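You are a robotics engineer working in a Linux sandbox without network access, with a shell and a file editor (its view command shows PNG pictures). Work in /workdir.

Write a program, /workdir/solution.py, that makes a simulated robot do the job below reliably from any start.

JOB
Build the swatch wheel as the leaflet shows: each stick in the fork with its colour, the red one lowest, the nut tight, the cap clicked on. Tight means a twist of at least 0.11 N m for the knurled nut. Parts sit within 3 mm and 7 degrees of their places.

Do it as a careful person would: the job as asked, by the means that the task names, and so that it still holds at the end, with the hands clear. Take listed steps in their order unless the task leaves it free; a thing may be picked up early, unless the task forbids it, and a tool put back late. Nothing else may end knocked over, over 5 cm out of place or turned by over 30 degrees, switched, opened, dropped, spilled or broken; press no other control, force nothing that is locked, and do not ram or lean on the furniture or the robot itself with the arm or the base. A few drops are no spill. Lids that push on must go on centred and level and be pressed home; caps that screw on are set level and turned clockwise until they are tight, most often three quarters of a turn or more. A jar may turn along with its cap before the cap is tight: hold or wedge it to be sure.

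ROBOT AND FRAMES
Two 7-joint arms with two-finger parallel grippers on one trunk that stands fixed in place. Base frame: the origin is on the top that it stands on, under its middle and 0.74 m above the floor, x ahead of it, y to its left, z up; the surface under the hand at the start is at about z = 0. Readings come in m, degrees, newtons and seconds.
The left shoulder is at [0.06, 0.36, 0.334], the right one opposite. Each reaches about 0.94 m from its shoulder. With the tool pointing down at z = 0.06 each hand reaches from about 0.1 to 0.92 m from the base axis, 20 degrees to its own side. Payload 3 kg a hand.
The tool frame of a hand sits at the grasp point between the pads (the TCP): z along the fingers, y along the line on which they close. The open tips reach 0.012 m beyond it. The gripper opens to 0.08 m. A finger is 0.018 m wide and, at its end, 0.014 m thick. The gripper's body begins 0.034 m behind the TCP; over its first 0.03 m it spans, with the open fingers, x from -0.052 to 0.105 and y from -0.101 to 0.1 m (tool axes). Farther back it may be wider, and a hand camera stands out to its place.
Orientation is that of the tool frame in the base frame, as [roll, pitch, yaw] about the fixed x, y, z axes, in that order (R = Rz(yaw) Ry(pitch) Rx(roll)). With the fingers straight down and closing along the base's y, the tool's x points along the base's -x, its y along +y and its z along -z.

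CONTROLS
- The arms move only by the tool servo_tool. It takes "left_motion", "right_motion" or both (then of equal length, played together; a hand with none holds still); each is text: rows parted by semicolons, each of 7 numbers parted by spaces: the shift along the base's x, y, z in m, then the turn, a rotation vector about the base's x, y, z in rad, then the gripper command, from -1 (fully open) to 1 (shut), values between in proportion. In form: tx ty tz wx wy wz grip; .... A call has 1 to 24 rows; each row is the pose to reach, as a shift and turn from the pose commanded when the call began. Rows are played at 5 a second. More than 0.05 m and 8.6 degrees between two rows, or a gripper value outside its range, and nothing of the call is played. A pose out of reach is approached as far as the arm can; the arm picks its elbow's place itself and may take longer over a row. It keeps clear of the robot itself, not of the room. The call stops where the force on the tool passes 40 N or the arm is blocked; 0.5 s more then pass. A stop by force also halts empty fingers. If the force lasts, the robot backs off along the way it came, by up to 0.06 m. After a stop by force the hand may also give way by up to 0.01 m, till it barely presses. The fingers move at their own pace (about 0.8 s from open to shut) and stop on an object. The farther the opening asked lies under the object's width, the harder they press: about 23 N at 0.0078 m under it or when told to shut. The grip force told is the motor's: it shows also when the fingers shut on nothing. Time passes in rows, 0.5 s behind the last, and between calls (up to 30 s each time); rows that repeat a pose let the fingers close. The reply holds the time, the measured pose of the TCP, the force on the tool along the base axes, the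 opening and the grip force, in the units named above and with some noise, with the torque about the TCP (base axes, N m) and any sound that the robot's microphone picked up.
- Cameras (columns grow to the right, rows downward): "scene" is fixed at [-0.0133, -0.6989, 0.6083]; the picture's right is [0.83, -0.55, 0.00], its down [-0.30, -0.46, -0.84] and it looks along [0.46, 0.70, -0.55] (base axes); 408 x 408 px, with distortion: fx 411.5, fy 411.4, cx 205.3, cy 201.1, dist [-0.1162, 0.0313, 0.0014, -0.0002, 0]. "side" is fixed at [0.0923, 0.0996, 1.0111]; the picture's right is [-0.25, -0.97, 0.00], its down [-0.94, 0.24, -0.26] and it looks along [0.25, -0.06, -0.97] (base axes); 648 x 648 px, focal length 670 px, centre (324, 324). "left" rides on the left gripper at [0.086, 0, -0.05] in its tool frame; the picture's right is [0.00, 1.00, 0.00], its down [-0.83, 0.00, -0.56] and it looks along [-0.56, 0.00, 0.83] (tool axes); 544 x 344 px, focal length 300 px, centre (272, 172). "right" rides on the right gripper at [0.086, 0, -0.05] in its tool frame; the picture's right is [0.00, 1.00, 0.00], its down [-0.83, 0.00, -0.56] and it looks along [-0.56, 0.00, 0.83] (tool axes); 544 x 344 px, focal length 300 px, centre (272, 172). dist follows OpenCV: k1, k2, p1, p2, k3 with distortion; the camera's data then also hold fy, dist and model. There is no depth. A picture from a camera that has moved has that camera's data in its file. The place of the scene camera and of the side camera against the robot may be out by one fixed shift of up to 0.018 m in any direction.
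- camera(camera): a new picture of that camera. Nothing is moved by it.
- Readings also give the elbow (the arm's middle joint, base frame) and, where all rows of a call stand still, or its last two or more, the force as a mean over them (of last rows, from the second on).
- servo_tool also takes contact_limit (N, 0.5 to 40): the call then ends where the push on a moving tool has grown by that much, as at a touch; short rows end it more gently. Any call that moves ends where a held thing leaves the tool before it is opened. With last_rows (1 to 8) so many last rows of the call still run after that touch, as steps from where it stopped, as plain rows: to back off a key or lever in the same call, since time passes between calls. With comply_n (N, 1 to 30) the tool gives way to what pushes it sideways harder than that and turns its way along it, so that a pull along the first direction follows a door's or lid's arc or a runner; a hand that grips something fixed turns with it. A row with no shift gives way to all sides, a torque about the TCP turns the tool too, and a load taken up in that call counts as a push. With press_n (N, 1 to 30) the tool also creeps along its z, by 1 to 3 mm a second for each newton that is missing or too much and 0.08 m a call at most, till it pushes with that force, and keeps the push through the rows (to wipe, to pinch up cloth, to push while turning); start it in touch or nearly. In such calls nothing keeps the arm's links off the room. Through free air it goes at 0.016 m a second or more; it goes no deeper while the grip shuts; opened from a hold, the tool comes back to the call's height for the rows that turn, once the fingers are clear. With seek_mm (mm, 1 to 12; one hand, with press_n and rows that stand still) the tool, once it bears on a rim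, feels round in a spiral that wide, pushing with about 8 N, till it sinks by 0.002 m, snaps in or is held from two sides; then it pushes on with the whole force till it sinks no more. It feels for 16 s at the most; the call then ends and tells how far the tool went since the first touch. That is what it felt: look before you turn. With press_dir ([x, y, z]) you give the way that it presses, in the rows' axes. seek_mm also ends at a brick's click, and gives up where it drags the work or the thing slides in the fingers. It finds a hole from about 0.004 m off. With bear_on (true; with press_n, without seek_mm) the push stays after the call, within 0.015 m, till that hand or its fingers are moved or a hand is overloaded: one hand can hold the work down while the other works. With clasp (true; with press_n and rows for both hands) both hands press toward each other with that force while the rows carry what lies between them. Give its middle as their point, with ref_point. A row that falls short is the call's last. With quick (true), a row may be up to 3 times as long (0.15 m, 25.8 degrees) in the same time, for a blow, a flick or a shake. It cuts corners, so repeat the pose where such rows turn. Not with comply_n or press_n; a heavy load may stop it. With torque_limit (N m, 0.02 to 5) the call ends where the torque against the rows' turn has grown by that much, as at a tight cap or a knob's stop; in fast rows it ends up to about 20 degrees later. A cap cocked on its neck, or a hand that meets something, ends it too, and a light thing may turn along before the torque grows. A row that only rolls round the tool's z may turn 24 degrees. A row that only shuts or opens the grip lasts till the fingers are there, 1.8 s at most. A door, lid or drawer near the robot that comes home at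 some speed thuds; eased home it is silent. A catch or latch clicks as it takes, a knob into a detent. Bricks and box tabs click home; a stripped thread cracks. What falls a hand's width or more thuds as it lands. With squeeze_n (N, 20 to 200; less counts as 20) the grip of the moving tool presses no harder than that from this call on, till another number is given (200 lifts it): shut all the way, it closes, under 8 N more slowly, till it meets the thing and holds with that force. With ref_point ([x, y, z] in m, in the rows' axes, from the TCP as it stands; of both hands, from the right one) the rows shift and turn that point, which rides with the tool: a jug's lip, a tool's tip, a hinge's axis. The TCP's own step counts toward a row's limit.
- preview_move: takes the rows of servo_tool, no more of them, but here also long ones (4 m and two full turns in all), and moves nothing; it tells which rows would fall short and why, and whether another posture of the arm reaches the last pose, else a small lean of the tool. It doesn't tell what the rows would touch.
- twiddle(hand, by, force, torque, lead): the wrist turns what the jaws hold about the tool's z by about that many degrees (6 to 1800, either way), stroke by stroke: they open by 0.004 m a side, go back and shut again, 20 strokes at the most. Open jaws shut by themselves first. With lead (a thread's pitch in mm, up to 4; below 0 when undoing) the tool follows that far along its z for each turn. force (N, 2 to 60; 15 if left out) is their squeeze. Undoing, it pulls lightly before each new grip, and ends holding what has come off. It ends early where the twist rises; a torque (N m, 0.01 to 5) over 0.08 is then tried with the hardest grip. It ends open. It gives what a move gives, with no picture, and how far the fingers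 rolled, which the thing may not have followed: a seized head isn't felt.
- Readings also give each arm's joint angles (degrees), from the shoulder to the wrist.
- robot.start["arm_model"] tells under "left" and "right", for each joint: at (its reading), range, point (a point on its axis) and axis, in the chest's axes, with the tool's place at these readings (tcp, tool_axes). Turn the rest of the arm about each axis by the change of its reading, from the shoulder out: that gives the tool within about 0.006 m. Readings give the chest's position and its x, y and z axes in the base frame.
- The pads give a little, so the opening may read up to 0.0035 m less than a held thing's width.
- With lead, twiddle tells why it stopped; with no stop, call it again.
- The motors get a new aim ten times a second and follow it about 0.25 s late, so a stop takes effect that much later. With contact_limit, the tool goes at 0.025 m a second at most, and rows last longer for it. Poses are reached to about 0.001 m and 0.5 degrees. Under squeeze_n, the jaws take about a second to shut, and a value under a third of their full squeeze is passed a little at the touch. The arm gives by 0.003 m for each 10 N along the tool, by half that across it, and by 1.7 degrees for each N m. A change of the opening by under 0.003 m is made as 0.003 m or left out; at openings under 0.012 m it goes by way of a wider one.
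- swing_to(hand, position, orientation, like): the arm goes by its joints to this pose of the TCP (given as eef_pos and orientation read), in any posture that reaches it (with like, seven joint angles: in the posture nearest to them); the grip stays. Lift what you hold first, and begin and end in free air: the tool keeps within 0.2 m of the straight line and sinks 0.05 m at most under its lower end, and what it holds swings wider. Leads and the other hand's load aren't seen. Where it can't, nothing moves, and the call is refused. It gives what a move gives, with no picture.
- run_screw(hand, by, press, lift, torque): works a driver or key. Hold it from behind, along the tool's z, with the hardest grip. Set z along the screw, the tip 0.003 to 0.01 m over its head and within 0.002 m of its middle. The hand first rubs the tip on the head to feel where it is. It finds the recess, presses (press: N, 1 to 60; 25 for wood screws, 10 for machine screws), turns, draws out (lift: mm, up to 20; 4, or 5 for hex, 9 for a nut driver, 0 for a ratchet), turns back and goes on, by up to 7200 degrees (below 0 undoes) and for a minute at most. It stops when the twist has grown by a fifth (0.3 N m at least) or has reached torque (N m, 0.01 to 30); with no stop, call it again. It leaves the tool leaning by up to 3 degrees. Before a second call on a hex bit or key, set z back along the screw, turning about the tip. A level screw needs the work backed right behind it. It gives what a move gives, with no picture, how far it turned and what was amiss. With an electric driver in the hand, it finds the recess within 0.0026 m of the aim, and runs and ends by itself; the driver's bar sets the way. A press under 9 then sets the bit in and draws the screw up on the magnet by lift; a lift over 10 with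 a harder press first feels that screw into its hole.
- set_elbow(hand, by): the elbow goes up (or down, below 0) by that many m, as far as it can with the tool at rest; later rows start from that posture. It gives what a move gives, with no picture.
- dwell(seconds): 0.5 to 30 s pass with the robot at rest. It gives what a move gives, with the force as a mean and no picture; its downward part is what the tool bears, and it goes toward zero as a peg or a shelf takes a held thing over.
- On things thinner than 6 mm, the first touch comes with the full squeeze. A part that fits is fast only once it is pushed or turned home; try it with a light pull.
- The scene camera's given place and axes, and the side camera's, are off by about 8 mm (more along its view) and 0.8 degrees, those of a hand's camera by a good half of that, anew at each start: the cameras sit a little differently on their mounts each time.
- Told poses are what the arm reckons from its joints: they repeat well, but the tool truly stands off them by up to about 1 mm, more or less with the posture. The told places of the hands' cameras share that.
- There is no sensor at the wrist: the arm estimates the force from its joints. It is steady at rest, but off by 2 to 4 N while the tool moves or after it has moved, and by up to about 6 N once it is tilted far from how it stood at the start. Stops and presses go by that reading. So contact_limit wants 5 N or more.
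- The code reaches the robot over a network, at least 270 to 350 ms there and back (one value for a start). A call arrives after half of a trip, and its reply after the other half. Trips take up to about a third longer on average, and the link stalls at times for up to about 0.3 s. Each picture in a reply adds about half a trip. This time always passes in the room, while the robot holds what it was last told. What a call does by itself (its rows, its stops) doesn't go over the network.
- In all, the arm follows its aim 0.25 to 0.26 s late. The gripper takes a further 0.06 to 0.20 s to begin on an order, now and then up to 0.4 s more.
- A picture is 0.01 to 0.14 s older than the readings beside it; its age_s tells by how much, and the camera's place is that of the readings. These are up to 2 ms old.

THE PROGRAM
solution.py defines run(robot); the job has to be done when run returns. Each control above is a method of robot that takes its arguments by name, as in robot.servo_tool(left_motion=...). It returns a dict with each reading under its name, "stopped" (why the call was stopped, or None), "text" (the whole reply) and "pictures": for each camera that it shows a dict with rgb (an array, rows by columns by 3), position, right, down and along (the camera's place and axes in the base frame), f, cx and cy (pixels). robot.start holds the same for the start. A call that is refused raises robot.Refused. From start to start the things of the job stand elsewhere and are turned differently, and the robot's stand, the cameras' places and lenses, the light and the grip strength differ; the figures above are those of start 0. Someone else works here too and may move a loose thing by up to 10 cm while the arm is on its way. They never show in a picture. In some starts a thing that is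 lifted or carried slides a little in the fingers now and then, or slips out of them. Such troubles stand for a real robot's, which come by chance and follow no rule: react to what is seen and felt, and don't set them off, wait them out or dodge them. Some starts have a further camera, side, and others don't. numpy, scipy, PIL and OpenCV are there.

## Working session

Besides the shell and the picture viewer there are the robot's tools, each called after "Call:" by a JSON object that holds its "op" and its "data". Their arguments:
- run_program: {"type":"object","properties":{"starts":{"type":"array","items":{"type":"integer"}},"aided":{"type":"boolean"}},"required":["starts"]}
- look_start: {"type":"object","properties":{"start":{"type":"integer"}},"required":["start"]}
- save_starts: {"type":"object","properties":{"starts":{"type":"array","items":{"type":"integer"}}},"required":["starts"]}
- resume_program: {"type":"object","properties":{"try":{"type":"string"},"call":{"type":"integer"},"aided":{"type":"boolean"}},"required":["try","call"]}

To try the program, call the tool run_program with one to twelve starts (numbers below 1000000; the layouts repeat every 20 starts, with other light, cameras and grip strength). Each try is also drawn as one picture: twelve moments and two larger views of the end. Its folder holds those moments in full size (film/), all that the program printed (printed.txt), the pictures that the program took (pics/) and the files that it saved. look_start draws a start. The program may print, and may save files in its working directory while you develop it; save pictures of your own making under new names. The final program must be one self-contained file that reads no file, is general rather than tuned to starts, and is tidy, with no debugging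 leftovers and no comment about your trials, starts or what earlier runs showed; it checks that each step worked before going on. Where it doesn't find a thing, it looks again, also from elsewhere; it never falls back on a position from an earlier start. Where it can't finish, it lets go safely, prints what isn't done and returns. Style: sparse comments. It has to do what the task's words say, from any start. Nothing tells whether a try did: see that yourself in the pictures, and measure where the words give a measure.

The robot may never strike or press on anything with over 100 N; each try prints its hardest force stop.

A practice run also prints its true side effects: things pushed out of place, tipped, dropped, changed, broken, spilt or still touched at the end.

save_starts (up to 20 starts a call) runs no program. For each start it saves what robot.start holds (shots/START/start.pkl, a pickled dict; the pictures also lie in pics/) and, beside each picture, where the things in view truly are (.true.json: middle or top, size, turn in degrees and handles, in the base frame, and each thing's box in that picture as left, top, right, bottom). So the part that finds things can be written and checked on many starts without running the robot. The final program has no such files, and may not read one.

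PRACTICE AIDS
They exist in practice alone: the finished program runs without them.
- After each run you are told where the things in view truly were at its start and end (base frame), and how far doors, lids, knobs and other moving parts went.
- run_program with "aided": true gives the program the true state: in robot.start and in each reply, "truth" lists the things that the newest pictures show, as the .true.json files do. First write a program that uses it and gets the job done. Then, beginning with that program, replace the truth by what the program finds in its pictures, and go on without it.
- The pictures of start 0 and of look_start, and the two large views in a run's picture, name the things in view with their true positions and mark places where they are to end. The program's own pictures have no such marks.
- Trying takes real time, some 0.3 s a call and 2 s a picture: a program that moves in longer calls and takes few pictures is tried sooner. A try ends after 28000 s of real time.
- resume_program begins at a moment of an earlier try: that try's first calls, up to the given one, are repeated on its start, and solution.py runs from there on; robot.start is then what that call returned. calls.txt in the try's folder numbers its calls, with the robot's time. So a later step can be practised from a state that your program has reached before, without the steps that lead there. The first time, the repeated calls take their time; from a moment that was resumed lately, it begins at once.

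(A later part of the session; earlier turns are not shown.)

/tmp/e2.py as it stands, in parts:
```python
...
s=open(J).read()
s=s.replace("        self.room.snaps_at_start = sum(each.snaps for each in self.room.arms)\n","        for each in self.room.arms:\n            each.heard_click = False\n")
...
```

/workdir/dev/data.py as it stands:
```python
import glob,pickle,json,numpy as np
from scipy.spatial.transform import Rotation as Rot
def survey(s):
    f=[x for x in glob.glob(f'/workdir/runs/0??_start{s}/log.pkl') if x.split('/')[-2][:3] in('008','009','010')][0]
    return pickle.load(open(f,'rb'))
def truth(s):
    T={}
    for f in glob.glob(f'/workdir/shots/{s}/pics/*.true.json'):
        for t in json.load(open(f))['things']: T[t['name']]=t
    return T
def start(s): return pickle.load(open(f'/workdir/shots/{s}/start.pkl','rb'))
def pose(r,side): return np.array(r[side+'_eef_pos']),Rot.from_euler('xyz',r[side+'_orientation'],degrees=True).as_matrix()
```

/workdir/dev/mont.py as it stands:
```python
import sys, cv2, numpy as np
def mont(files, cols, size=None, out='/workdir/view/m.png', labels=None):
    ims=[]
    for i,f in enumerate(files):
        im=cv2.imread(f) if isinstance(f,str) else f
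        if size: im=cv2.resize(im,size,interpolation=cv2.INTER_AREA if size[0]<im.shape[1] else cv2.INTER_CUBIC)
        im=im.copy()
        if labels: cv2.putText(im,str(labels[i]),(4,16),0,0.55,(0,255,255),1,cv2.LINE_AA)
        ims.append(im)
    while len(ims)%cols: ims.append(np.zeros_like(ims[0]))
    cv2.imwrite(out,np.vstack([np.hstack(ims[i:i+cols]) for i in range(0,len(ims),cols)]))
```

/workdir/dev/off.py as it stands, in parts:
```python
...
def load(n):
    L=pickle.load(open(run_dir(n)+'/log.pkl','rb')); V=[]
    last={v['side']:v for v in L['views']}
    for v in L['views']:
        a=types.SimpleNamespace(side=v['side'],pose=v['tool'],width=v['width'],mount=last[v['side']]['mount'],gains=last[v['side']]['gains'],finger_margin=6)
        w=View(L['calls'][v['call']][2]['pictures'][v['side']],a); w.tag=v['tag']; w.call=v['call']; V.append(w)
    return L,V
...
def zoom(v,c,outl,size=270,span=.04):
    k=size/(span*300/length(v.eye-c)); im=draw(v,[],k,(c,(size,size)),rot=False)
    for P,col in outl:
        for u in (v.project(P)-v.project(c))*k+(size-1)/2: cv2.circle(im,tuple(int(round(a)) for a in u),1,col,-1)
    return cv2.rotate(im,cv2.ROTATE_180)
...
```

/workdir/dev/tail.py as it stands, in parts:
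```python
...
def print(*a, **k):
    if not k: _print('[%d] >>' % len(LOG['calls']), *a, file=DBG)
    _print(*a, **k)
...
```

Call:
{"op": "run_program", "data": {"starts": [300,301,302,303,304,305,306,307,308,309,310,311], "aided": true}}

```text
start 300: the program ran to its end; ended at 624 s after 281 calls; force stops 0; side effects: none; picture: runs/062_start300/film.png
truly, at the start (base frame, m): hub collar middle [0.475, 0.249, 0.006], turned -8.0 degrees; red display stick middle [0.335, 0.25, 0.018], turned 20.0 degrees; orange display stick middle [0.39, -0.196, 0.018], turned -2.0 degrees; yellow display stick middle [0.301, 0.34, 0.018], turned 20.0 degrees; green display stick middle [0.357, 0.19, 0.018], turned 20.0 degrees; teal display stick middle [0.387, -0.26, 0.018], turned -2.0 degrees; blue display stick middle [0.324, 0.28, 0.018], turned 20.0 degrees; purple display stick middle [0.392, -0.164, 0.018], turned -2.0 degrees; pink display stick middle [0.385, -0.324, 0.018], turned -2.0 degrees; white display stick middle [0.346, 0.22, 0.018], turned 20.0 degrees; beige display stick middle [0.389, -0.228, 0.018], turned -2.0 degrees; brown display stick middle [0.313, 0.31, 0.018], turned 20.0 degrees; grey display stick middle [0.368, 0.16, 0.018], turned 20.0 degrees; black display stick middle [0.386, -0.292, 0.018], turned -2.0 degrees; hub washer middle [0.139, 0.234, 0.004], turned 62.0 degrees; knurled nut middle [0.35, -0.38, 0.006], turned -147.0 degrees
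truly, at the end (base frame, m): hub collar middle [0.361, 0.032, 0.018], turned -131.0 degrees; red display stick middle [0.335, 0.25, 0.018], turned 20.0 degrees; orange display stick middle [0.39, -0.196, 0.018], turned -2.0 degrees; yellow display stick middle [0.301, 0.34, 0.018], turned 20.0 degrees; green display stick middle [0.357, 0.19, 0.018], turned 20.0 degrees; teal display stick middle [0.387, -0.26, 0.018], turned -2.0 degrees; blue display stick middle [0.324, 0.28, 0.018], turned 20.0 degrees; purple display stick middle [0.392, -0.164, 0.018], turned -2.0 degrees; pink display stick middle [0.385, -0.324, 0.018], turned -2.0 degrees; white display stick middle [0.346, 0.22, 0.018], turned 20.0 degrees; beige display stick middle [0.389, -0.228, 0.018], turned -2.0 degrees; brown display stick middle [0.313, 0.31, 0.018], turned 20.0 degrees; grey display stick middle [0.368, 0.16, 0.018], turned 20.0 degrees; black display stick middle [0.386, -0.292, 0.018], turned -2.0 degrees; hub washer middle [0.451, 0.331, 0.004], turned -172.0 degrees; knurled nut middle [0.391, -0.42, 0.006], turned -115.0 degrees
D1 collar r52 k5.2 z18 t180 touch touch touch FAIL
Not done: fit the collar, fit the red stick, fit the orange stick, fit the yellow stick, fit the green stick, fit the teal stick, fit the blue stick, fit the purple stick, fit the pink stick, fit the white stick, fit the beige stick, fit the brown stick, fit the grey stick, fit the black stick, fit the washer, fit the nut, tighten the nut, fit the cap, click the cap on.
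calls 281 views 65 cpu 122

start 301: the program ran to its end; ended at 1391 s after 690 calls; force stops 0; side effects: none; picture: runs/062_start301/film.png
truly, at the start (base frame, m): hub collar middle [0.236, -0.119, 0.006], turned 27.0 degrees; red display stick middle [0.463, 0.165, 0.018], turned 22.0 degrees; orange display stick middle [0.343, -0.275, 0.018], turned 18.0 degrees; yellow display stick middle [0.427, 0.254, 0.018], turned 22.0 degrees; green display stick middle [0.487, 0.106, 0.018], turned 22.0 degrees; teal display stick middle [0.363, -0.336, 0.018], turned 18.0 degrees; blue display stick middle [0.451, 0.195, 0.018], turned 22.0 degrees; purple display stick middle [0.333, -0.245, 0.018], turned 18.0 degrees; pink display stick middle [0.383, -0.397, 0.018], turned 18.0 degrees; white display stick middle [0.475, 0.135, 0.018], turned 22.0 degrees; beige display stick middle [0.353, -0.306, 0.018], turned 18.0 degrees; brown display stick middle [0.439, 0.224, 0.018], turned 22.0 degrees; grey display stick middle [0.499, 0.076, 0.018], turned 22.0 degrees; black display stick middle [0.373, -0.366, 0.018], turned 18.0 degrees; hub washer middle [0.176, -0.021, 0.004], turned -4.0 degrees; knurled nut middle [0.222, -0.423, 0.006], turned -29.0 degrees
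truly, at the end (base frame, m): hub collar middle [0.37, -0.1, 0.018], turned 23.0 degrees; red display stick middle [0.296, -0.1, 0.026], turned -177.0 degrees; orange display stick middle [0.32, -0.075, 0.028], turned 153.0 degrees; yellow display stick middle [0.338, -0.055, 0.031], turned 124.0 degrees; green display stick middle [0.384, -0.021, 0.016], turned 70.0 degrees; teal display stick middle [0.39, -0.048, 0.034], turned 68.0 degrees; blue display stick middle [0.407, -0.046, 0.019], turned 62.0 degrees; purple display stick middle [0.333, -0.245, 0.018], turned 18.0 degrees; pink display stick middle [0.383, -0.397, 0.018], turned 18.0 degrees; white display stick middle [0.475, 0.135, 0.018], turned 22.0 degrees; beige display stick middle [0.353, -0.306, 0.018], turned 18.0 degrees; brown display stick middle [0.439, 0.224, 0.018], turned 22.0 degrees; grey display stick middle [0.499, 0.076, 0.018], turned 22.0 degrees; black display stick middle [0.373, -0.366, 0.018], turned 18.0 degrees; hub washer middle [0.176, -0.021, 0.004], turned -4.0 degrees; knurled nut middle [0.481, -0.3, 0.006], turned -139.0 degrees
D1 red r73 k13.0 z26 t26  OK
D2 orange r78 k9.6 z17 t170  OK
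D3 yellow r62 k2.5 z17 t168  OK
D4 green r81 k3.6 z16 t12  OK
D5 teal r48 k7.0 z48 t5  OK
D6 blue r66 k4.5 z22 t142 miss unreach unreach FAIL
Not done: fit the blue stick, fit the purple stick, fit the pink stick, fit the white stick, fit the beige stick, fit the brown stick, fit the grey stick, fit the black stick, fit the washer, fit the nut, tighten the nut, fit the cap, click the cap on.
calls 690 views 150 cpu 148

start 302: the program ran to its end; ended at 2610 s after 1241 calls; force stops 0; side effects: none; picture: runs/062_start302/film.png
truly, at the start (base frame, m): hub collar middle [0.174, 0.031, 0.006], turned -66.0 degrees; red display stick middle [0.465, 0.118, 0.018], turned 12.0 degrees; orange display stick middle [0.333, -0.348, 0.018], turned 5.0 degrees; yellow display stick middle [0.444, 0.211, 0.018], turned 12.0 degrees; green display stick middle [0.479, 0.055, 0.018], turned 12.0 degrees; teal display stick middle [0.338, -0.412, 0.018], turned 5.0 degrees; blue display stick middle [0.458, 0.149, 0.018], turned 12.0 degrees; purple display stick middle [0.331, -0.316, 0.018], turned 5.0 degrees; pink display stick middle [0.343, -0.475, 0.018], turned 5.0 degrees; white display stick middle [0.472, 0.087, 0.018], turned 12.0 degrees; beige display stick middle [0.336, -0.38, 0.018], turned 5.0 degrees; brown display stick middle [0.451, 0.18, 0.018], turned 12.0 degrees; grey display stick middle [0.486, 0.024, 0.018], turned 12.0 degrees; black display stick middle [0.341, -0.443, 0.018], turned 5.0 degrees; hub washer middle [0.194, -0.154, 0.004], turned -155.0 degrees; knurled nut middle [0.266, -0.012, 0.006], turned -91.0 degrees
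truly, at the end (base frame, m): hub collar middle [0.32, -0.151, 0.018], turned 135.0 degrees; red display stick middle [0.264, -0.15, 0.026], turned 180.0 degrees; orange display stick middle [0.27, -0.125, 0.028], turned 153.0 degrees; yellow display stick middle [0.288, -0.105, 0.03], turned 125.0 degrees; green display stick middle [0.335, -0.05, 0.009], turned 35.0 degrees; teal display stick middle [0.34, -0.098, 0.034], turned 69.0 degrees; blue display stick middle [0.362, -0.113, 0.036], turned 42.0 degrees; purple display stick middle [0.374, -0.137, 0.038], turned 14.0 degrees; pink display stick middle [0.374, -0.163, 0.04], turned -14.0 degrees; white display stick middle [0.361, -0.187, 0.043], turned -41.0 degrees; beige display stick middle [0.34, -0.202, 0.045], turned -69.0 degrees; brown display stick middle [0.312, -0.205, 0.047], turned -97.0 degrees; grey display stick middle [0.288, -0.195, 0.049], turned -125.0 degrees; black display stick middle [0.271, -0.176, 0.051], turned -152.0 degrees; hub washer middle [0.32, -0.15, 0.052], turned -163.0 degrees; knurled nut middle [0.32, -0.15, 0.065], turned -112.0 degrees
D1 yellow r115 k3.8 z2 t0  OK
D2 yellow r63 k2.0 z33 t30  OK
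D3 yellow r107 k1.3 z18 t155  OK
D4 green r89 k3.2 z25 t30  OK
D5 teal r62 k4.7 z18 t90 moved OK
D6 blue r130 k4.9 z9 t7  OK
The swatch wheel is built.
calls 1241 views 280 cpu 227

start 303: the program ran to its end; ended at 948 s after 433 calls; force stops 0; side effects: none; picture: runs/062_start303/film.png
truly, at the start (base frame, m): hub collar middle [0.25, -0.134, 0.006], turned -179.0 degrees; red display stick middle [0.271, 0.242, 0.018], turned 20.0 degrees; orange display stick middle [0.399, -0.235, 0.018], turned -13.0 degrees; yellow display stick middle [0.238, 0.332, 0.018], turned 20.0 degrees; green display stick middle [0.293, 0.182, 0.018], turned 20.0 degrees; teal display stick middle [0.384, -0.298, 0.018], turned -13.0 degrees; blue display stick middle [0.26, 0.272, 0.018], turned 20.0 degrees; purple display stick middle [0.406, -0.204, 0.018], turned -13.0 degrees; pink display stick middle [0.369, -0.36, 0.018], turned -13.0 degrees; white display stick middle [0.282, 0.212, 0.018], turned 20.0 degrees; beige display stick middle [0.391, -0.267, 0.018], turned -13.0 degrees; brown display stick middle [0.249, 0.302, 0.018], turned 20.0 degrees; grey display stick middle [0.304, 0.152, 0.018], turned 20.0 degrees; black display stick middle [0.376, -0.329, 0.018], turned -13.0 degrees; hub washer middle [0.511, 0.346, 0.004], turned 82.0 degrees; knurled nut middle [0.332, -0.489, 0.006], turned 78.0 degrees
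truly, at the end (base frame, m): hub collar middle [0.37, -0.05, 0.018], turned -174.0 degrees; red display stick middle [0.314, -0.05, 0.026], turned 179.0 degrees; orange display stick middle [0.321, -0.024, 0.028], turned 152.0 degrees; yellow display stick middle [0.338, -0.004, 0.031], turned 125.0 degrees; green display stick middle [0.363, 0.006, 0.033], turned 98.0 degrees; teal display stick middle [0.41, -0.039, 0.019], turned 59.0 degrees; blue display stick middle [0.26, 0.272, 0.018], turned 20.0 degrees; purple display stick middle [0.406, -0.204, 0.018], turned -13.0 degrees; pink display stick middle [0.369, -0.36, 0.018], turned -13.0 degrees; white display stick middle [0.282, 0.212, 0.018], turned 20.0 degrees; beige display stick middle [0.391, -0.267, 0.018], turned -13.0 degrees; brown display stick middle [0.249, 0.302, 0.018], turned 20.0 degrees; grey display stick middle [0.304, 0.152, 0.018], turned 20.0 degrees; black display stick middle [0.376, -0.329, 0.018], turned -13.0 degrees; hub washer middle [0.511, 0.346, 0.004], turned 82.0 degrees; knurled nut middle [0.48, -0.42, 0.006], turned 78.0 degrees
D1 teal r42 k6.0 z19 t95 miss unreach miss FAIL
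Not done: fit the teal stick, fit the blue stick, fit the purple stick, fit the pink stick, fit the white stick, fit the beige stick, fit the brown stick, fit the grey stick, fit the black stick, fit the washer, fit the nut, tighten the nut, fit the cap, click the cap on.
calls 433 views 107 cpu 165

start 304: the program ran to its end; ended at 2291 s after 1123 calls; force stops 0; side effects: none; picture: runs/062_start304/film.png
truly, at the start (base frame, m): hub collar middle [0.193, -0.135, 0.006], turned 107.0 degrees; red display stick middle [0.314, 0.179, 0.018], turned -16.0 degrees; orange display stick middle [0.284, -0.282, 0.018], turned 33.0 degrees; yellow display stick middle [0.341, 0.271, 0.018], turned -16.0 degrees; green display stick middle [0.296, 0.117, 0.018], turned -16.0 degrees; teal display stick middle [0.319, -0.336, 0.018], turned 33.0 degrees; blue display stick middle [0.323, 0.209, 0.018], turned -16.0 degrees; purple display stick middle [0.267, -0.256, 0.018], turned 33.0 degrees; pink display stick middle [0.354, -0.39, 0.018], turned 33.0 degrees; white display stick middle [0.305, 0.148, 0.018], turned -16.0 degrees; beige display stick middle [0.302, -0.309, 0.018], turned 33.0 degrees; brown display stick middle [0.332, 0.24, 0.018], turned -16.0 degrees; grey display stick middle [0.287, 0.086, 0.018], turned -16.0 degrees; black display stick middle [0.336, -0.363, 0.018], turned 33.0 degrees; hub washer middle [0.114, -0.025, 0.004], turned -163.0 degrees; knurled nut middle [0.452, -0.068, 0.006], turned 48.0 degrees
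truly, at the end (base frame, m): hub collar middle [0.32, -0.047, 0.018], turned 85.0 degrees; red display stick middle [0.263, -0.046, 0.026], turned 180.0 degrees; orange display stick middle [0.269, -0.021, 0.028], turned 152.0 degrees; yellow display stick middle [0.288, -0.001, 0.03], turned 125.0 degrees; green display stick middle [0.313, 0.009, 0.032], turned 97.0 degrees; teal display stick middle [0.339, 0.005, 0.034], turned 69.0 degrees; blue display stick middle [0.361, -0.01, 0.036], turned 41.0 degrees; purple display stick middle [0.373, -0.034, 0.039], turned 14.0 degrees; pink display stick middle [0.373, -0.06, 0.041], turned -14.0 degrees; white display stick middle [0.361, -0.083, 0.043], turned -41.0 degrees; beige display stick middle [0.339, -0.098, 0.045], turned -69.0 degrees; brown display stick middle [0.313, -0.102, 0.047], turned -97.0 degrees; grey display stick middle [0.288, -0.092, 0.049], turned -124.0 degrees; black display stick middle [0.27, -0.073, 0.051], turned -152.0 degrees; hub washer middle [0.32, -0.046, 0.053], turned 102.0 degrees; knurled nut middle [0.319, -0.047, 0.065], turned 48.0 degrees
D1 purple r56 k6.0 z36 t180  OK
D2 purple r130 k5.3 z20 t17  OK
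D3 purple r107 k11.2 z2 t0  OK
D4 pink r111 k8.2 z2 t0  OK
D5 white r47 k5.9 z41 t166  OK
D6 beige r136 k9.6 z2 t0  OK
The swatch wheel is built.
calls 1123 views 252 cpu 140

start 305: the program ran to its end; ended at 1504 s after 795 calls; force stops 6, the hardest at 40 N; side effects: sw brown is still touched; picture: runs/062_start305/film.png
truly, at the start (base frame, m): hub collar middle [0.46, -0.089, 0.006], turned 56.0 degrees; red display stick middle [0.334, 0.181, 0.018], turned 24.0 degrees; orange display stick middle [0.245, -0.308, 0.018], turned -4.0 degrees; yellow display stick middle [0.295, 0.268, 0.018], turned 24.0 degrees; green display stick middle [0.359, 0.122, 0.018], turned 24.0 degrees; teal display stick middle [0.24, -0.372, 0.018], turned -4.0 degrees; blue display stick middle [0.321, 0.21, 0.018], turned 24.0 degrees; purple display stick middle [0.247, -0.277, 0.018], turned -4.0 degrees; pink display stick middle [0.236, -0.436, 0.018], turned -4.0 degrees; white display stick middle [0.347, 0.151, 0.018], turned 24.0 degrees; beige display stick middle [0.242, -0.34, 0.018], turned -4.0 degrees; brown display stick middle [0.308, 0.239, 0.018], turned 24.0 degrees; grey display stick middle [0.372, 0.093, 0.018], turned 24.0 degrees; black display stick middle [0.238, -0.404, 0.018], turned -4.0 degrees; hub washer middle [0.165, 0.086, 0.004], turned -136.0 degrees; knurled nut middle [0.392, -0.279, 0.006], turned -94.0 degrees
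truly, at the end (base frame, m): hub collar middle [0.302, 0.033, 0.029], turned -82.0 degrees; red display stick middle [0.343, 0.069, 0.045], turned 41.0 degrees; orange display stick middle [0.355, 0.045, 0.046], turned 13.0 degrees; yellow display stick middle [0.354, 0.018, 0.046], turned -15.0 degrees; green display stick middle [0.341, -0.005, 0.044], turned -43.0 degrees; teal display stick middle [0.319, -0.02, 0.043], turned -70.0 degrees; blue display stick middle [0.293, -0.023, 0.042], turned -98.0 degrees; purple display stick middle [0.268, -0.014, 0.043], turned -126.0 degrees; pink display stick middle [0.25, 0.006, 0.045], turned -153.0 degrees; white display stick middle [0.31, 0.055, 0.002], turned -28.0 degrees; beige display stick middle [0.251, 0.058, 0.054], turned 152.0 degrees; brown display stick middle [0.257, 0.076, 0.038], turned 135.0 degrees; grey display stick middle [0.371, 0.094, 0.023], turned 26.0 degrees; black display stick middle [0.238, -0.404, 0.018], turned -4.0 degrees; hub washer middle [0.165, 0.086, 0.004], turned -136.0 degrees; knurled nut middle [0.392, -0.279, 0.006], turned -94.0 degrees
D1 white r48 k6.6 z45 t22 moved left OK
D2 white r156 k3.1 z2 t0  OK
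D3 beige r160 k9.9 z2 t0 miss miss OK
D4 brown r56 k9.6 z36 t95 touch touch touch FAIL
Setback: the left hand did not get through: stopped in row 2 (left hand): the force on the tool passed its limit at 40 N (the readings are from after the stop); the commanded pose is now the measured one
Setback: the left hand did not get through: stopped in row 2 (left hand): the force on the tool passed its limit at 40 N (the readings are from after the stop); the commanded pose is now the measured one
Setback: the left hand did not get through: stopped in row 4 (left hand): the force on the tool passed its limit at 40 N (the readings are from after the stop); the commanded pose is now the measured one
Not done: fit the brown stick, fit the grey stick, fit the black stick, fit the washer, fit the nut, tighten the nut, fit the cap, click the cap on, clear the hands.
calls 795 views 186 cpu 191

start 306: the program ran to its end; ended at 1640 s after 816 calls; force stops 0; side effects: none; picture: runs/062_start306/film.png
truly, at the start (base frame, m): hub collar middle [0.249, 0.167, 0.006], turned -23.0 degrees; red display stick middle [0.379, 0.124, 0.018], turned -3.0 degrees; orange display stick middle [0.434, -0.328, 0.018], turned -7.0 degrees; yellow display stick middle [0.384, 0.22, 0.018], turned -3.0 degrees; green display stick middle [0.375, 0.06, 0.018], turned -3.0 degrees; teal display stick middle [0.426, -0.392, 0.018], turned -7.0 degrees; blue display stick middle [0.381, 0.156, 0.018], turned -3.0 degrees; purple display stick middle [0.438, -0.297, 0.018], turned -7.0 degrees; pink display stick middle [0.418, -0.455, 0.018], turned -7.0 degrees; white display stick middle [0.377, 0.092, 0.018], turned -3.0 degrees; beige display stick middle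 [0.43, -0.36, 0.018], turned -7.0 degrees; brown display stick middle [0.382, 0.188, 0.018], turned -3.0 degrees; grey display stick middle [0.373, 0.028, 0.018], turned -3.0 degrees; black display stick middle [0.422, -0.424, 0.018], turned -7.0 degrees; hub washer middle [0.482, 0.081, 0.004], turned 11.0 degrees; knurled nut middle [0.51, -0.184, 0.006], turned 100.0 degrees
truly, at the end (base frame, m): hub collar middle [0.37, -0.149, 0.018], turned -23.0 degrees; red display stick middle [0.314, -0.15, 0.026], turned -180.0 degrees; orange display stick middle [0.321, -0.124, 0.028], turned 152.0 degrees; yellow display stick middle [0.339, -0.104, 0.031], turned 124.0 degrees; green display stick middle [0.363, -0.095, 0.034], turned 97.0 degrees; teal display stick middle [0.39, -0.099, 0.036], turned 69.0 degrees; blue display stick middle [0.411, -0.113, 0.038], turned 42.0 degrees; purple display stick middle [0.423, -0.137, 0.041], turned 14.0 degrees; pink display stick middle [0.423, -0.163, 0.043], turned -14.0 degrees; white display stick middle [0.411, -0.186, 0.045], turned -42.0 degrees; beige display stick middle [0.389, -0.201, 0.047], turned -69.0 degrees; brown display stick middle [0.243, 0.06, 0.001], turned -128.0 degrees; grey display stick middle [0.373, 0.028, 0.018], turned -3.0 degrees; black display stick middle [0.422, -0.424, 0.018], turned -7.0 degrees; hub washer middle [0.482, 0.081, 0.004], turned 11.0 degrees; knurled nut middle [0.51, -0.184, 0.006], turned 100.0 degrees
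D1 brown r26 k6.0 z44 t13  OK
D2 brown r69 k0.8 z31 t148  OK
D3 brown r27 k12.0 z40 t136 the stick that was taken for brown is grey unseen unseen FAIL
Not done: fit the brown stick, fit the grey stick, fit the black stick, fit the washer, fit the nut, tighten the nut, fit the cap, click the cap on.
calls 816 views 193 cpu 270

start 307: the program ran to its end; ended at 2818 s after 1404 calls; force stops 0; side effects: none; picture: runs/062_start307/film.png
truly, at the start (base frame, m): hub collar middle [0.169, 0.027, 0.006], turned 69.0 degrees; red display stick middle [0.326, 0.165, 0.018], turned -16.0 degrees; orange display stick middle [0.338, -0.36, 0.018], turned 4.0 degrees; yellow display stick middle [0.353, 0.257, 0.018], turned -16.0 degrees; green display stick middle [0.308, 0.103, 0.018], turned -16.0 degrees; teal display stick middle [0.342, -0.424, 0.018], turned 4.0 degrees; blue display stick middle [0.335, 0.196, 0.018], turned -16.0 degrees; purple display stick middle [0.336, -0.328, 0.018], turned 4.0 degrees; pink display stick middle [0.347, -0.488, 0.018], turned 4.0 degrees; white display stick middle [0.317, 0.134, 0.018], turned -16.0 degrees; beige display stick middle [0.34, -0.392, 0.018], turned 4.0 degrees; brown display stick middle [0.344, 0.226, 0.018], turned -16.0 degrees; grey display stick middle [0.299, 0.073, 0.018], turned -16.0 degrees; black display stick middle [0.344, -0.456, 0.018], turned 4.0 degrees; hub washer middle [0.112, -0.038, 0.004], turned 21.0 degrees; knurled nut middle [0.137, -0.214, 0.006], turned -65.0 degrees
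truly, at the end (base frame, m): hub collar middle [0.32, -0.151, 0.018], turned -90.0 degrees; red display stick middle [0.264, -0.151, 0.026], turned -180.0 degrees; orange display stick middle [0.27, -0.126, 0.028], turned 153.0 degrees; yellow display stick middle [0.287, -0.106, 0.03], turned 126.0 degrees; green display stick middle [0.312, -0.096, 0.032], turned 98.0 degrees; teal display stick middle [0.338, -0.099, 0.034], turned 70.0 degrees; blue display stick middle [0.36, -0.114, 0.036], turned 43.0 degrees; purple display stick middle [0.373, -0.137, 0.039], turned 15.0 degrees; pink display stick middle [0.373, -0.163, 0.041], turned -13.0 degrees; white display stick middle [0.361, -0.187, 0.043], turned -40.0 degrees; beige display stick middle [0.339, -0.202, 0.045], turned -69.0 degrees; brown display stick middle [0.313, -0.206, 0.047], turned -96.0 degrees; grey display stick middle [0.298, -0.211, 0.016], turned -96.0 degrees; black display stick middle [0.271, -0.177, 0.051], turned -152.0 degrees; hub washer middle [0.32, -0.151, 0.052], turned 161.0 degrees; knurled nut middle [0.319, -0.151, 0.065], turned -125.0 degrees
Setback: the washer is not where it was
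D1 black r81 k2.3 z27 t152  OK
D2 black r25 k2.6 z32 t167  OK
D3 black r31 k12.9 z48 t25 unreach unreach OK
D4 washer r41 k2.1 z35 t8  OK
D5 washer r26 k2.1 z35 t7  OK
D6 washer r110 k2.3 z4 t0 touch OK
The swatch wheel is built.
calls 1404 views 297 cpu 256

start 308: the program ran to its end; ended at 2160 s after 1015 calls; force stops 0; side effects: none; picture: runs/062_start308/film.png
truly, at the start (base frame, m): hub collar middle [0.171, 0.263, 0.006], turned -121.0 degrees; red display stick middle [0.336, 0.183, 0.018], turned 14.0 degrees; orange display stick middle [0.442, -0.264, 0.018], turned 29.0 degrees; yellow display stick middle [0.313, 0.276, 0.018], turned 14.0 degrees; green display stick middle [0.351, 0.121, 0.018], turned 14.0 degrees; teal display stick middle [0.473, -0.32, 0.018], turned 29.0 degrees; blue display stick middle [0.329, 0.214, 0.018], turned 14.0 degrees; purple display stick middle [0.426, -0.236, 0.018], turned 29.0 degrees; pink display stick middle [0.504, -0.376, 0.018], turned 29.0 degrees; white display stick middle [0.344, 0.152, 0.018], turned 14.0 degrees; beige display stick middle [0.457, -0.292, 0.018], turned 29.0 degrees; brown display stick middle [0.321, 0.245, 0.018], turned 14.0 degrees; grey display stick middle [0.359, 0.09, 0.018], turned 14.0 degrees; black display stick middle [0.488, -0.348, 0.018], turned 29.0 degrees; hub washer middle [0.455, 0.395, 0.004], turned -67.0 degrees; knurled nut middle [0.12, -0.241, 0.006], turned 142.0 degrees
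truly, at the end (base frame, m): hub collar middle [0.37, -0.05, 0.018], turned -158.0 degrees; red display stick middle [0.314, -0.05, 0.026], turned 180.0 degrees; orange display stick middle [0.321, -0.024, 0.028], turned 152.0 degrees; yellow display stick middle [0.338, -0.003, 0.03], turned 125.0 degrees; green display stick middle [0.364, 0.006, 0.033], turned 97.0 degrees; teal display stick middle [0.389, 0.003, 0.035], turned 70.0 degrees; blue display stick middle [0.418, -0.025, 0.024], turned 29.0 degrees; purple display stick middle [0.424, -0.036, 0.04], turned 14.0 degrees; pink display stick middle [0.424, -0.063, 0.042], turned -14.0 degrees; white display stick middle [0.412, -0.086, 0.044], turned -41.0 degrees; beige display stick middle [0.389, -0.102, 0.046], turned -69.0 degrees; brown display stick middle [0.363, -0.105, 0.049], turned -97.0 degrees; grey display stick middle [0.339, -0.085, 0.049], turned -116.0 degrees; black display stick middle [0.488, -0.348, 0.018], turned 29.0 degrees; hub washer middle [0.455, 0.395, 0.004], turned -67.0 degrees; knurled nut middle [0.211, 0.062, 0.006], turned 127.0 degrees
Setback: the collar is not where it was
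D1 grey r115 k3.1 z10 t170 miss OK
D2 grey r46 k11.2 z49 t40 unseen moved unseen FAIL
Not done: fit the grey stick, fit the black stick, fit the washer, fit the nut, tighten the nut, fit the cap, click the cap on.
calls 1015 views 260 cpu 362

start 309: the program ran to its end; ended at 1533 s after 819 calls; force stops 0; side effects: none; picture: runs/062_start309/film.png
truly, at the start (base frame, m): hub collar middle [0.274, 0.086, 0.006], turned 69.0 degrees; red display stick middle [0.415, 0.181, 0.018], turned 13.0 degrees; orange display stick middle [0.301, -0.264, 0.018], turned -1.0 degrees; yellow display stick middle [0.394, 0.275, 0.018], turned 13.0 degrees; green display stick middle [0.43, 0.119, 0.018], turned 13.0 degrees; teal display stick middle [0.299, -0.328, 0.018], turned -1.0 degrees; blue display stick middle [0.408, 0.212, 0.018], turned 13.0 degrees; purple display stick middle [0.301, -0.232, 0.018], turned -1.0 degrees; pink display stick middle [0.298, -0.392, 0.018], turned -1.0 degrees; white display stick middle [0.422, 0.15, 0.018], turned 13.0 degrees; beige display stick middle [0.3, -0.296, 0.018], turned -1.0 degrees; brown display stick middle [0.401, 0.243, 0.018], turned 13.0 degrees; grey display stick middle [0.437, 0.087, 0.018], turned 13.0 degrees; black display stick middle [0.299, -0.36, 0.018], turned -1.0 degrees; hub washer middle [0.292, 0.195, 0.004], turned -16.0 degrees; knurled nut middle [0.48, -0.269, 0.006], turned 149.0 degrees
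truly, at the end (base frame, m): hub collar middle [0.33, -0.092, 0.018], turned 64.0 degrees; red display stick middle [0.274, -0.087, 0.026], turned 175.0 degrees; orange display stick middle [0.283, -0.061, 0.028], turned 147.0 degrees; yellow display stick middle [0.303, -0.043, 0.031], turned 120.0 degrees; green display stick middle [0.328, -0.036, 0.033], turned 92.0 degrees; teal display stick middle [0.354, -0.041, 0.035], turned 65.0 degrees; blue display stick middle [0.374, -0.058, 0.037], turned 36.0 degrees; purple display stick middle [0.384, -0.082, 0.039], turned 9.0 degrees; pink display stick middle [0.383, -0.109, 0.041], turned -19.0 degrees; white display stick middle [0.368, -0.132, 0.043], turned -47.0 degrees; beige display stick middle [0.345, -0.145, 0.045], turned -74.0 degrees; brown display stick middle [0.319, -0.146, 0.047], turned -102.0 degrees; grey display stick middle [0.295, -0.134, 0.049], turned -129.0 degrees; black display stick middle [0.278, -0.113, 0.051], turned -157.0 degrees; hub washer middle [0.286, -0.071, 0.032], turned 152.0 degrees; knurled nut middle [0.48, -0.269, 0.006], turned 149.0 degrees
Setback moved
D1 washer r48 k10.0 z50 t0 touch OK
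D2 washer r47 k3.9 z38 t180  OK
D3 washer r45 k1.5 z32 t167 unreach unreach unreach FAIL
Not done: fit the washer, fit the nut, tighten the nut, fit the cap, click the cap on.
calls 819 views 200 cpu 153

start 310: the program ran to its end; ended at 939 s after 533 calls; force stops 0; side effects: none; picture: runs/062_start310/film.png
truly, at the start (base frame, m): hub collar middle [0.241, 0.186, 0.006], turned 142.0 degrees; red display stick middle [0.354, 0.212, 0.018], turned -14.0 degrees; orange display stick middle [0.296, -0.264, 0.018], turned 30.0 degrees; yellow display stick middle [0.377, 0.305, 0.018], turned -14.0 degrees; green display stick middle [0.339, 0.15, 0.018], turned -14.0 degrees; teal display stick middle [0.328, -0.32, 0.018], turned 30.0 degrees; blue display stick middle [0.362, 0.243, 0.018], turned -14.0 degrees; purple display stick middle [0.28, -0.237, 0.018], turned 30.0 degrees; pink display stick middle [0.36, -0.375, 0.018], turned 30.0 degrees; white display stick middle [0.347, 0.181, 0.018], turned -14.0 degrees; beige display stick middle [0.312, -0.292, 0.018], turned 30.0 degrees; brown display stick middle [0.37, 0.274, 0.018], turned -14.0 degrees; grey display stick middle [0.332, 0.119, 0.018], turned -14.0 degrees; black display stick middle [0.344, -0.348, 0.018], turned 30.0 degrees; hub washer middle [0.235, 0.011, 0.004], turned 159.0 degrees; knurled nut middle [0.494, -0.105, 0.006], turned 2.0 degrees
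truly, at the end (base frame, m): hub collar middle [0.37, -0.05, 0.018], turned 42.0 degrees; red display stick middle [0.315, -0.05, 0.026], turned 180.0 degrees; orange display stick middle [0.321, -0.024, 0.028], turned 152.0 degrees; yellow display stick middle [0.338, -0.004, 0.031], turned 124.0 degrees; green display stick middle [0.364, 0.006, 0.033], turned 97.0 degrees; teal display stick middle [0.39, 0.002, 0.035], turned 69.0 degrees; blue display stick middle [0.412, -0.013, 0.037], turned 42.0 degrees; purple display stick middle [0.425, -0.036, 0.039], turned 14.0 degrees; pink display stick middle [0.425, -0.063, 0.042], turned -14.0 degrees; white display stick middle [0.412, -0.087, 0.044], turned -42.0 degrees; beige display stick middle [0.39, -0.102, 0.046], turned -69.0 degrees; brown display stick middle [0.364, -0.105, 0.048], turned -97.0 degrees; grey display stick middle [0.339, -0.096, 0.05], turned -125.0 degrees; black display stick middle [0.321, -0.076, 0.052], turned -153.0 degrees; hub washer middle [0.37, -0.05, 0.062], turned 18.0 degrees; knurled nut middle [0.446, -0.071, 0.046], turned 13.0 degrees
Setback: the nut is not where it was
D1 nut r79 k7.1 z45 t11  OK
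Setback: the nut is not down on the pin
Setback: the nut is not down on the pin
Setback: the nut is not down on the pin
Not done: tighten the nut, fit the cap, click the cap on.
calls 533 views 135 cpu 70

start 311: the program ran to its end; ended at 2005 s after 1049 calls; force stops 0; side effects: none; picture: runs/062_start311/film.png
truly, at the start (base frame, m): hub collar middle [0.292, 0.125, 0.006], turned 82.0 degrees; red display stick middle [0.451, 0.225, 0.018], turned -24.0 degrees; orange display stick middle [0.357, -0.288, 0.018], turned 8.0 degrees; yellow display stick middle [0.49, 0.313, 0.018], turned -24.0 degrees; green display stick middle [0.425, 0.167, 0.018], turned -24.0 degrees; teal display stick middle [0.365, -0.352, 0.018], turned 8.0 degrees; blue display stick middle [0.464, 0.254, 0.018], turned -24.0 degrees; purple display stick middle [0.352, -0.257, 0.018], turned 8.0 degrees; pink display stick middle [0.374, -0.415, 0.018], turned 8.0 degrees; white display stick middle [0.438, 0.196, 0.018], turned -24.0 degrees; beige display stick middle [0.361, -0.32, 0.018], turned 8.0 degrees; brown display stick middle [0.477, 0.283, 0.018], turned -24.0 degrees; grey display stick middle [0.412, 0.137, 0.018], turned -24.0 degrees; black display stick middle [0.369, -0.384, 0.018], turned 8.0 degrees; hub washer middle [0.108, 0.091, 0.004], turned 2.0 degrees; knurled nut middle [0.121, -0.155, 0.006], turned 16.0 degrees
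truly, at the end (base frame, m): hub collar middle [0.369, -0.049, 0.018], turned 79.0 degrees; red display stick middle [0.314, -0.05, 0.026], turned -179.0 degrees; orange display stick middle [0.32, -0.023, 0.028], turned 153.0 degrees; yellow display stick middle [0.338, -0.004, 0.03], turned 125.0 degrees; green display stick middle [0.362, 0.006, 0.032], turned 97.0 degrees; teal display stick middle [0.389, 0.003, 0.034], turned 69.0 degrees; blue display stick middle [0.411, -0.012, 0.037], turned 42.0 degrees; purple display stick middle [0.424, -0.035, 0.039], turned 14.0 degrees; pink display stick middle [0.424, -0.062, 0.041], turned -14.0 degrees; white display stick middle [0.411, -0.085, 0.043], turned -41.0 degrees; beige display stick middle [0.39, -0.1, 0.045], turned -69.0 degrees; brown display stick middle [0.363, -0.104, 0.047], turned -97.0 degrees; grey display stick middle [0.338, -0.094, 0.049], turned -125.0 degrees; black display stick middle [0.321, -0.075, 0.051], turned -152.0 degrees; hub washer middle [0.37, -0.049, 0.053], turned 143.0 degrees; knurled nut middle [0.37, -0.049, 0.065], turned 168.0 degrees
D1 cap ?  OK
D2 cap ?  OK
D3 cap ?  OK
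The swatch wheel is built.
calls 1049 views 228 cpu 125
```

```bash
cd /workdir
cat > dev/dr.py <<'E'
from off import *
import os
def collect(prefixes,out):
    D=[]
    for d in sorted(sum((glob.glob('/workdir/runs/%s_*'%p) for p in prefixes),[])):
        if not os.path.exists(d+'/log.pkl'): continue
        L,V=load(d.split('/')[-1])
        for r in L.get('drops',[]):
            r=dict(r); r['id']='%s/%d'%(d[-3:],r['n']); r['run']=d.split('/')[-1]
            r['V']=[{**v.__dict__,'rgb':v.rgb.astype('uint8')} for v in V[r['views'][0]:r['views'][1]]]
            r['all']={t['name']:t for v in V[r['views'][0]:r['views'][1]] for t in L['calls'][v.call][2].get('truth') or []}
            r['truth']=next((t for n,t in r['all'].items() if r['name'] in n.split()),None); D.append(r)
    pickle.dump(D,open(out,'wb')); return D
def drops(*files):
    D=[]
    for f in files or sorted(glob.glob('/workdir/dev/drops*.pkl')):
        for r in pickle.load(open(f,'rb')):
            vs=[]
            for d in r['V']:
                v=object.__new__(View); v.__dict__.update(d); v.rgb=v.rgb.astype('float32'); vs.append(v)
            r['V']=vs; D.append(types.SimpleNamespace(**r))
    return D
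if __name__=='__main__': print(len(collect(sys.argv[2:],'/workdir/dev/drops%s.pkl'%sys.argv[1])))
E
cd dev; python3 dr.py 062 062; python3 - <<'E'
from dr import *
D=drops()
for part in (0,1):
    T=[];lab=[]
    for d in D[part*20:part*20+20] if part==0 else D[20:]:
        c=np.array(d.truth['centre']) if d.truth else d.base[:3,3]
        v=d.V[4] if len(d.V)>4 else d.V[0]
        T.append(zoom(v,c,[],size=272 if part==0 else 250,span=.15 if len(d.V)>4 else .26)); lab.append('%s %s'%(d.id,d.name))
    mont(T,5 if part==0 else 6,None,'/workdir/view/%s.png'%'ab'[part],lab)
print([len(d.V) for d in D])
E
```

```text
42
[7, 7, 7, 7, 7, 7, 7, 7, 7, 7, 7, 7, 7, 7, 7, 7, 7, 7, 7, 7, 7, 7, 6, 7, 7, 7, 7, 7, 7, 7, 7, 7, 7, 7, 7, 7, 7, 7, 7, 4, 4, 4]
```

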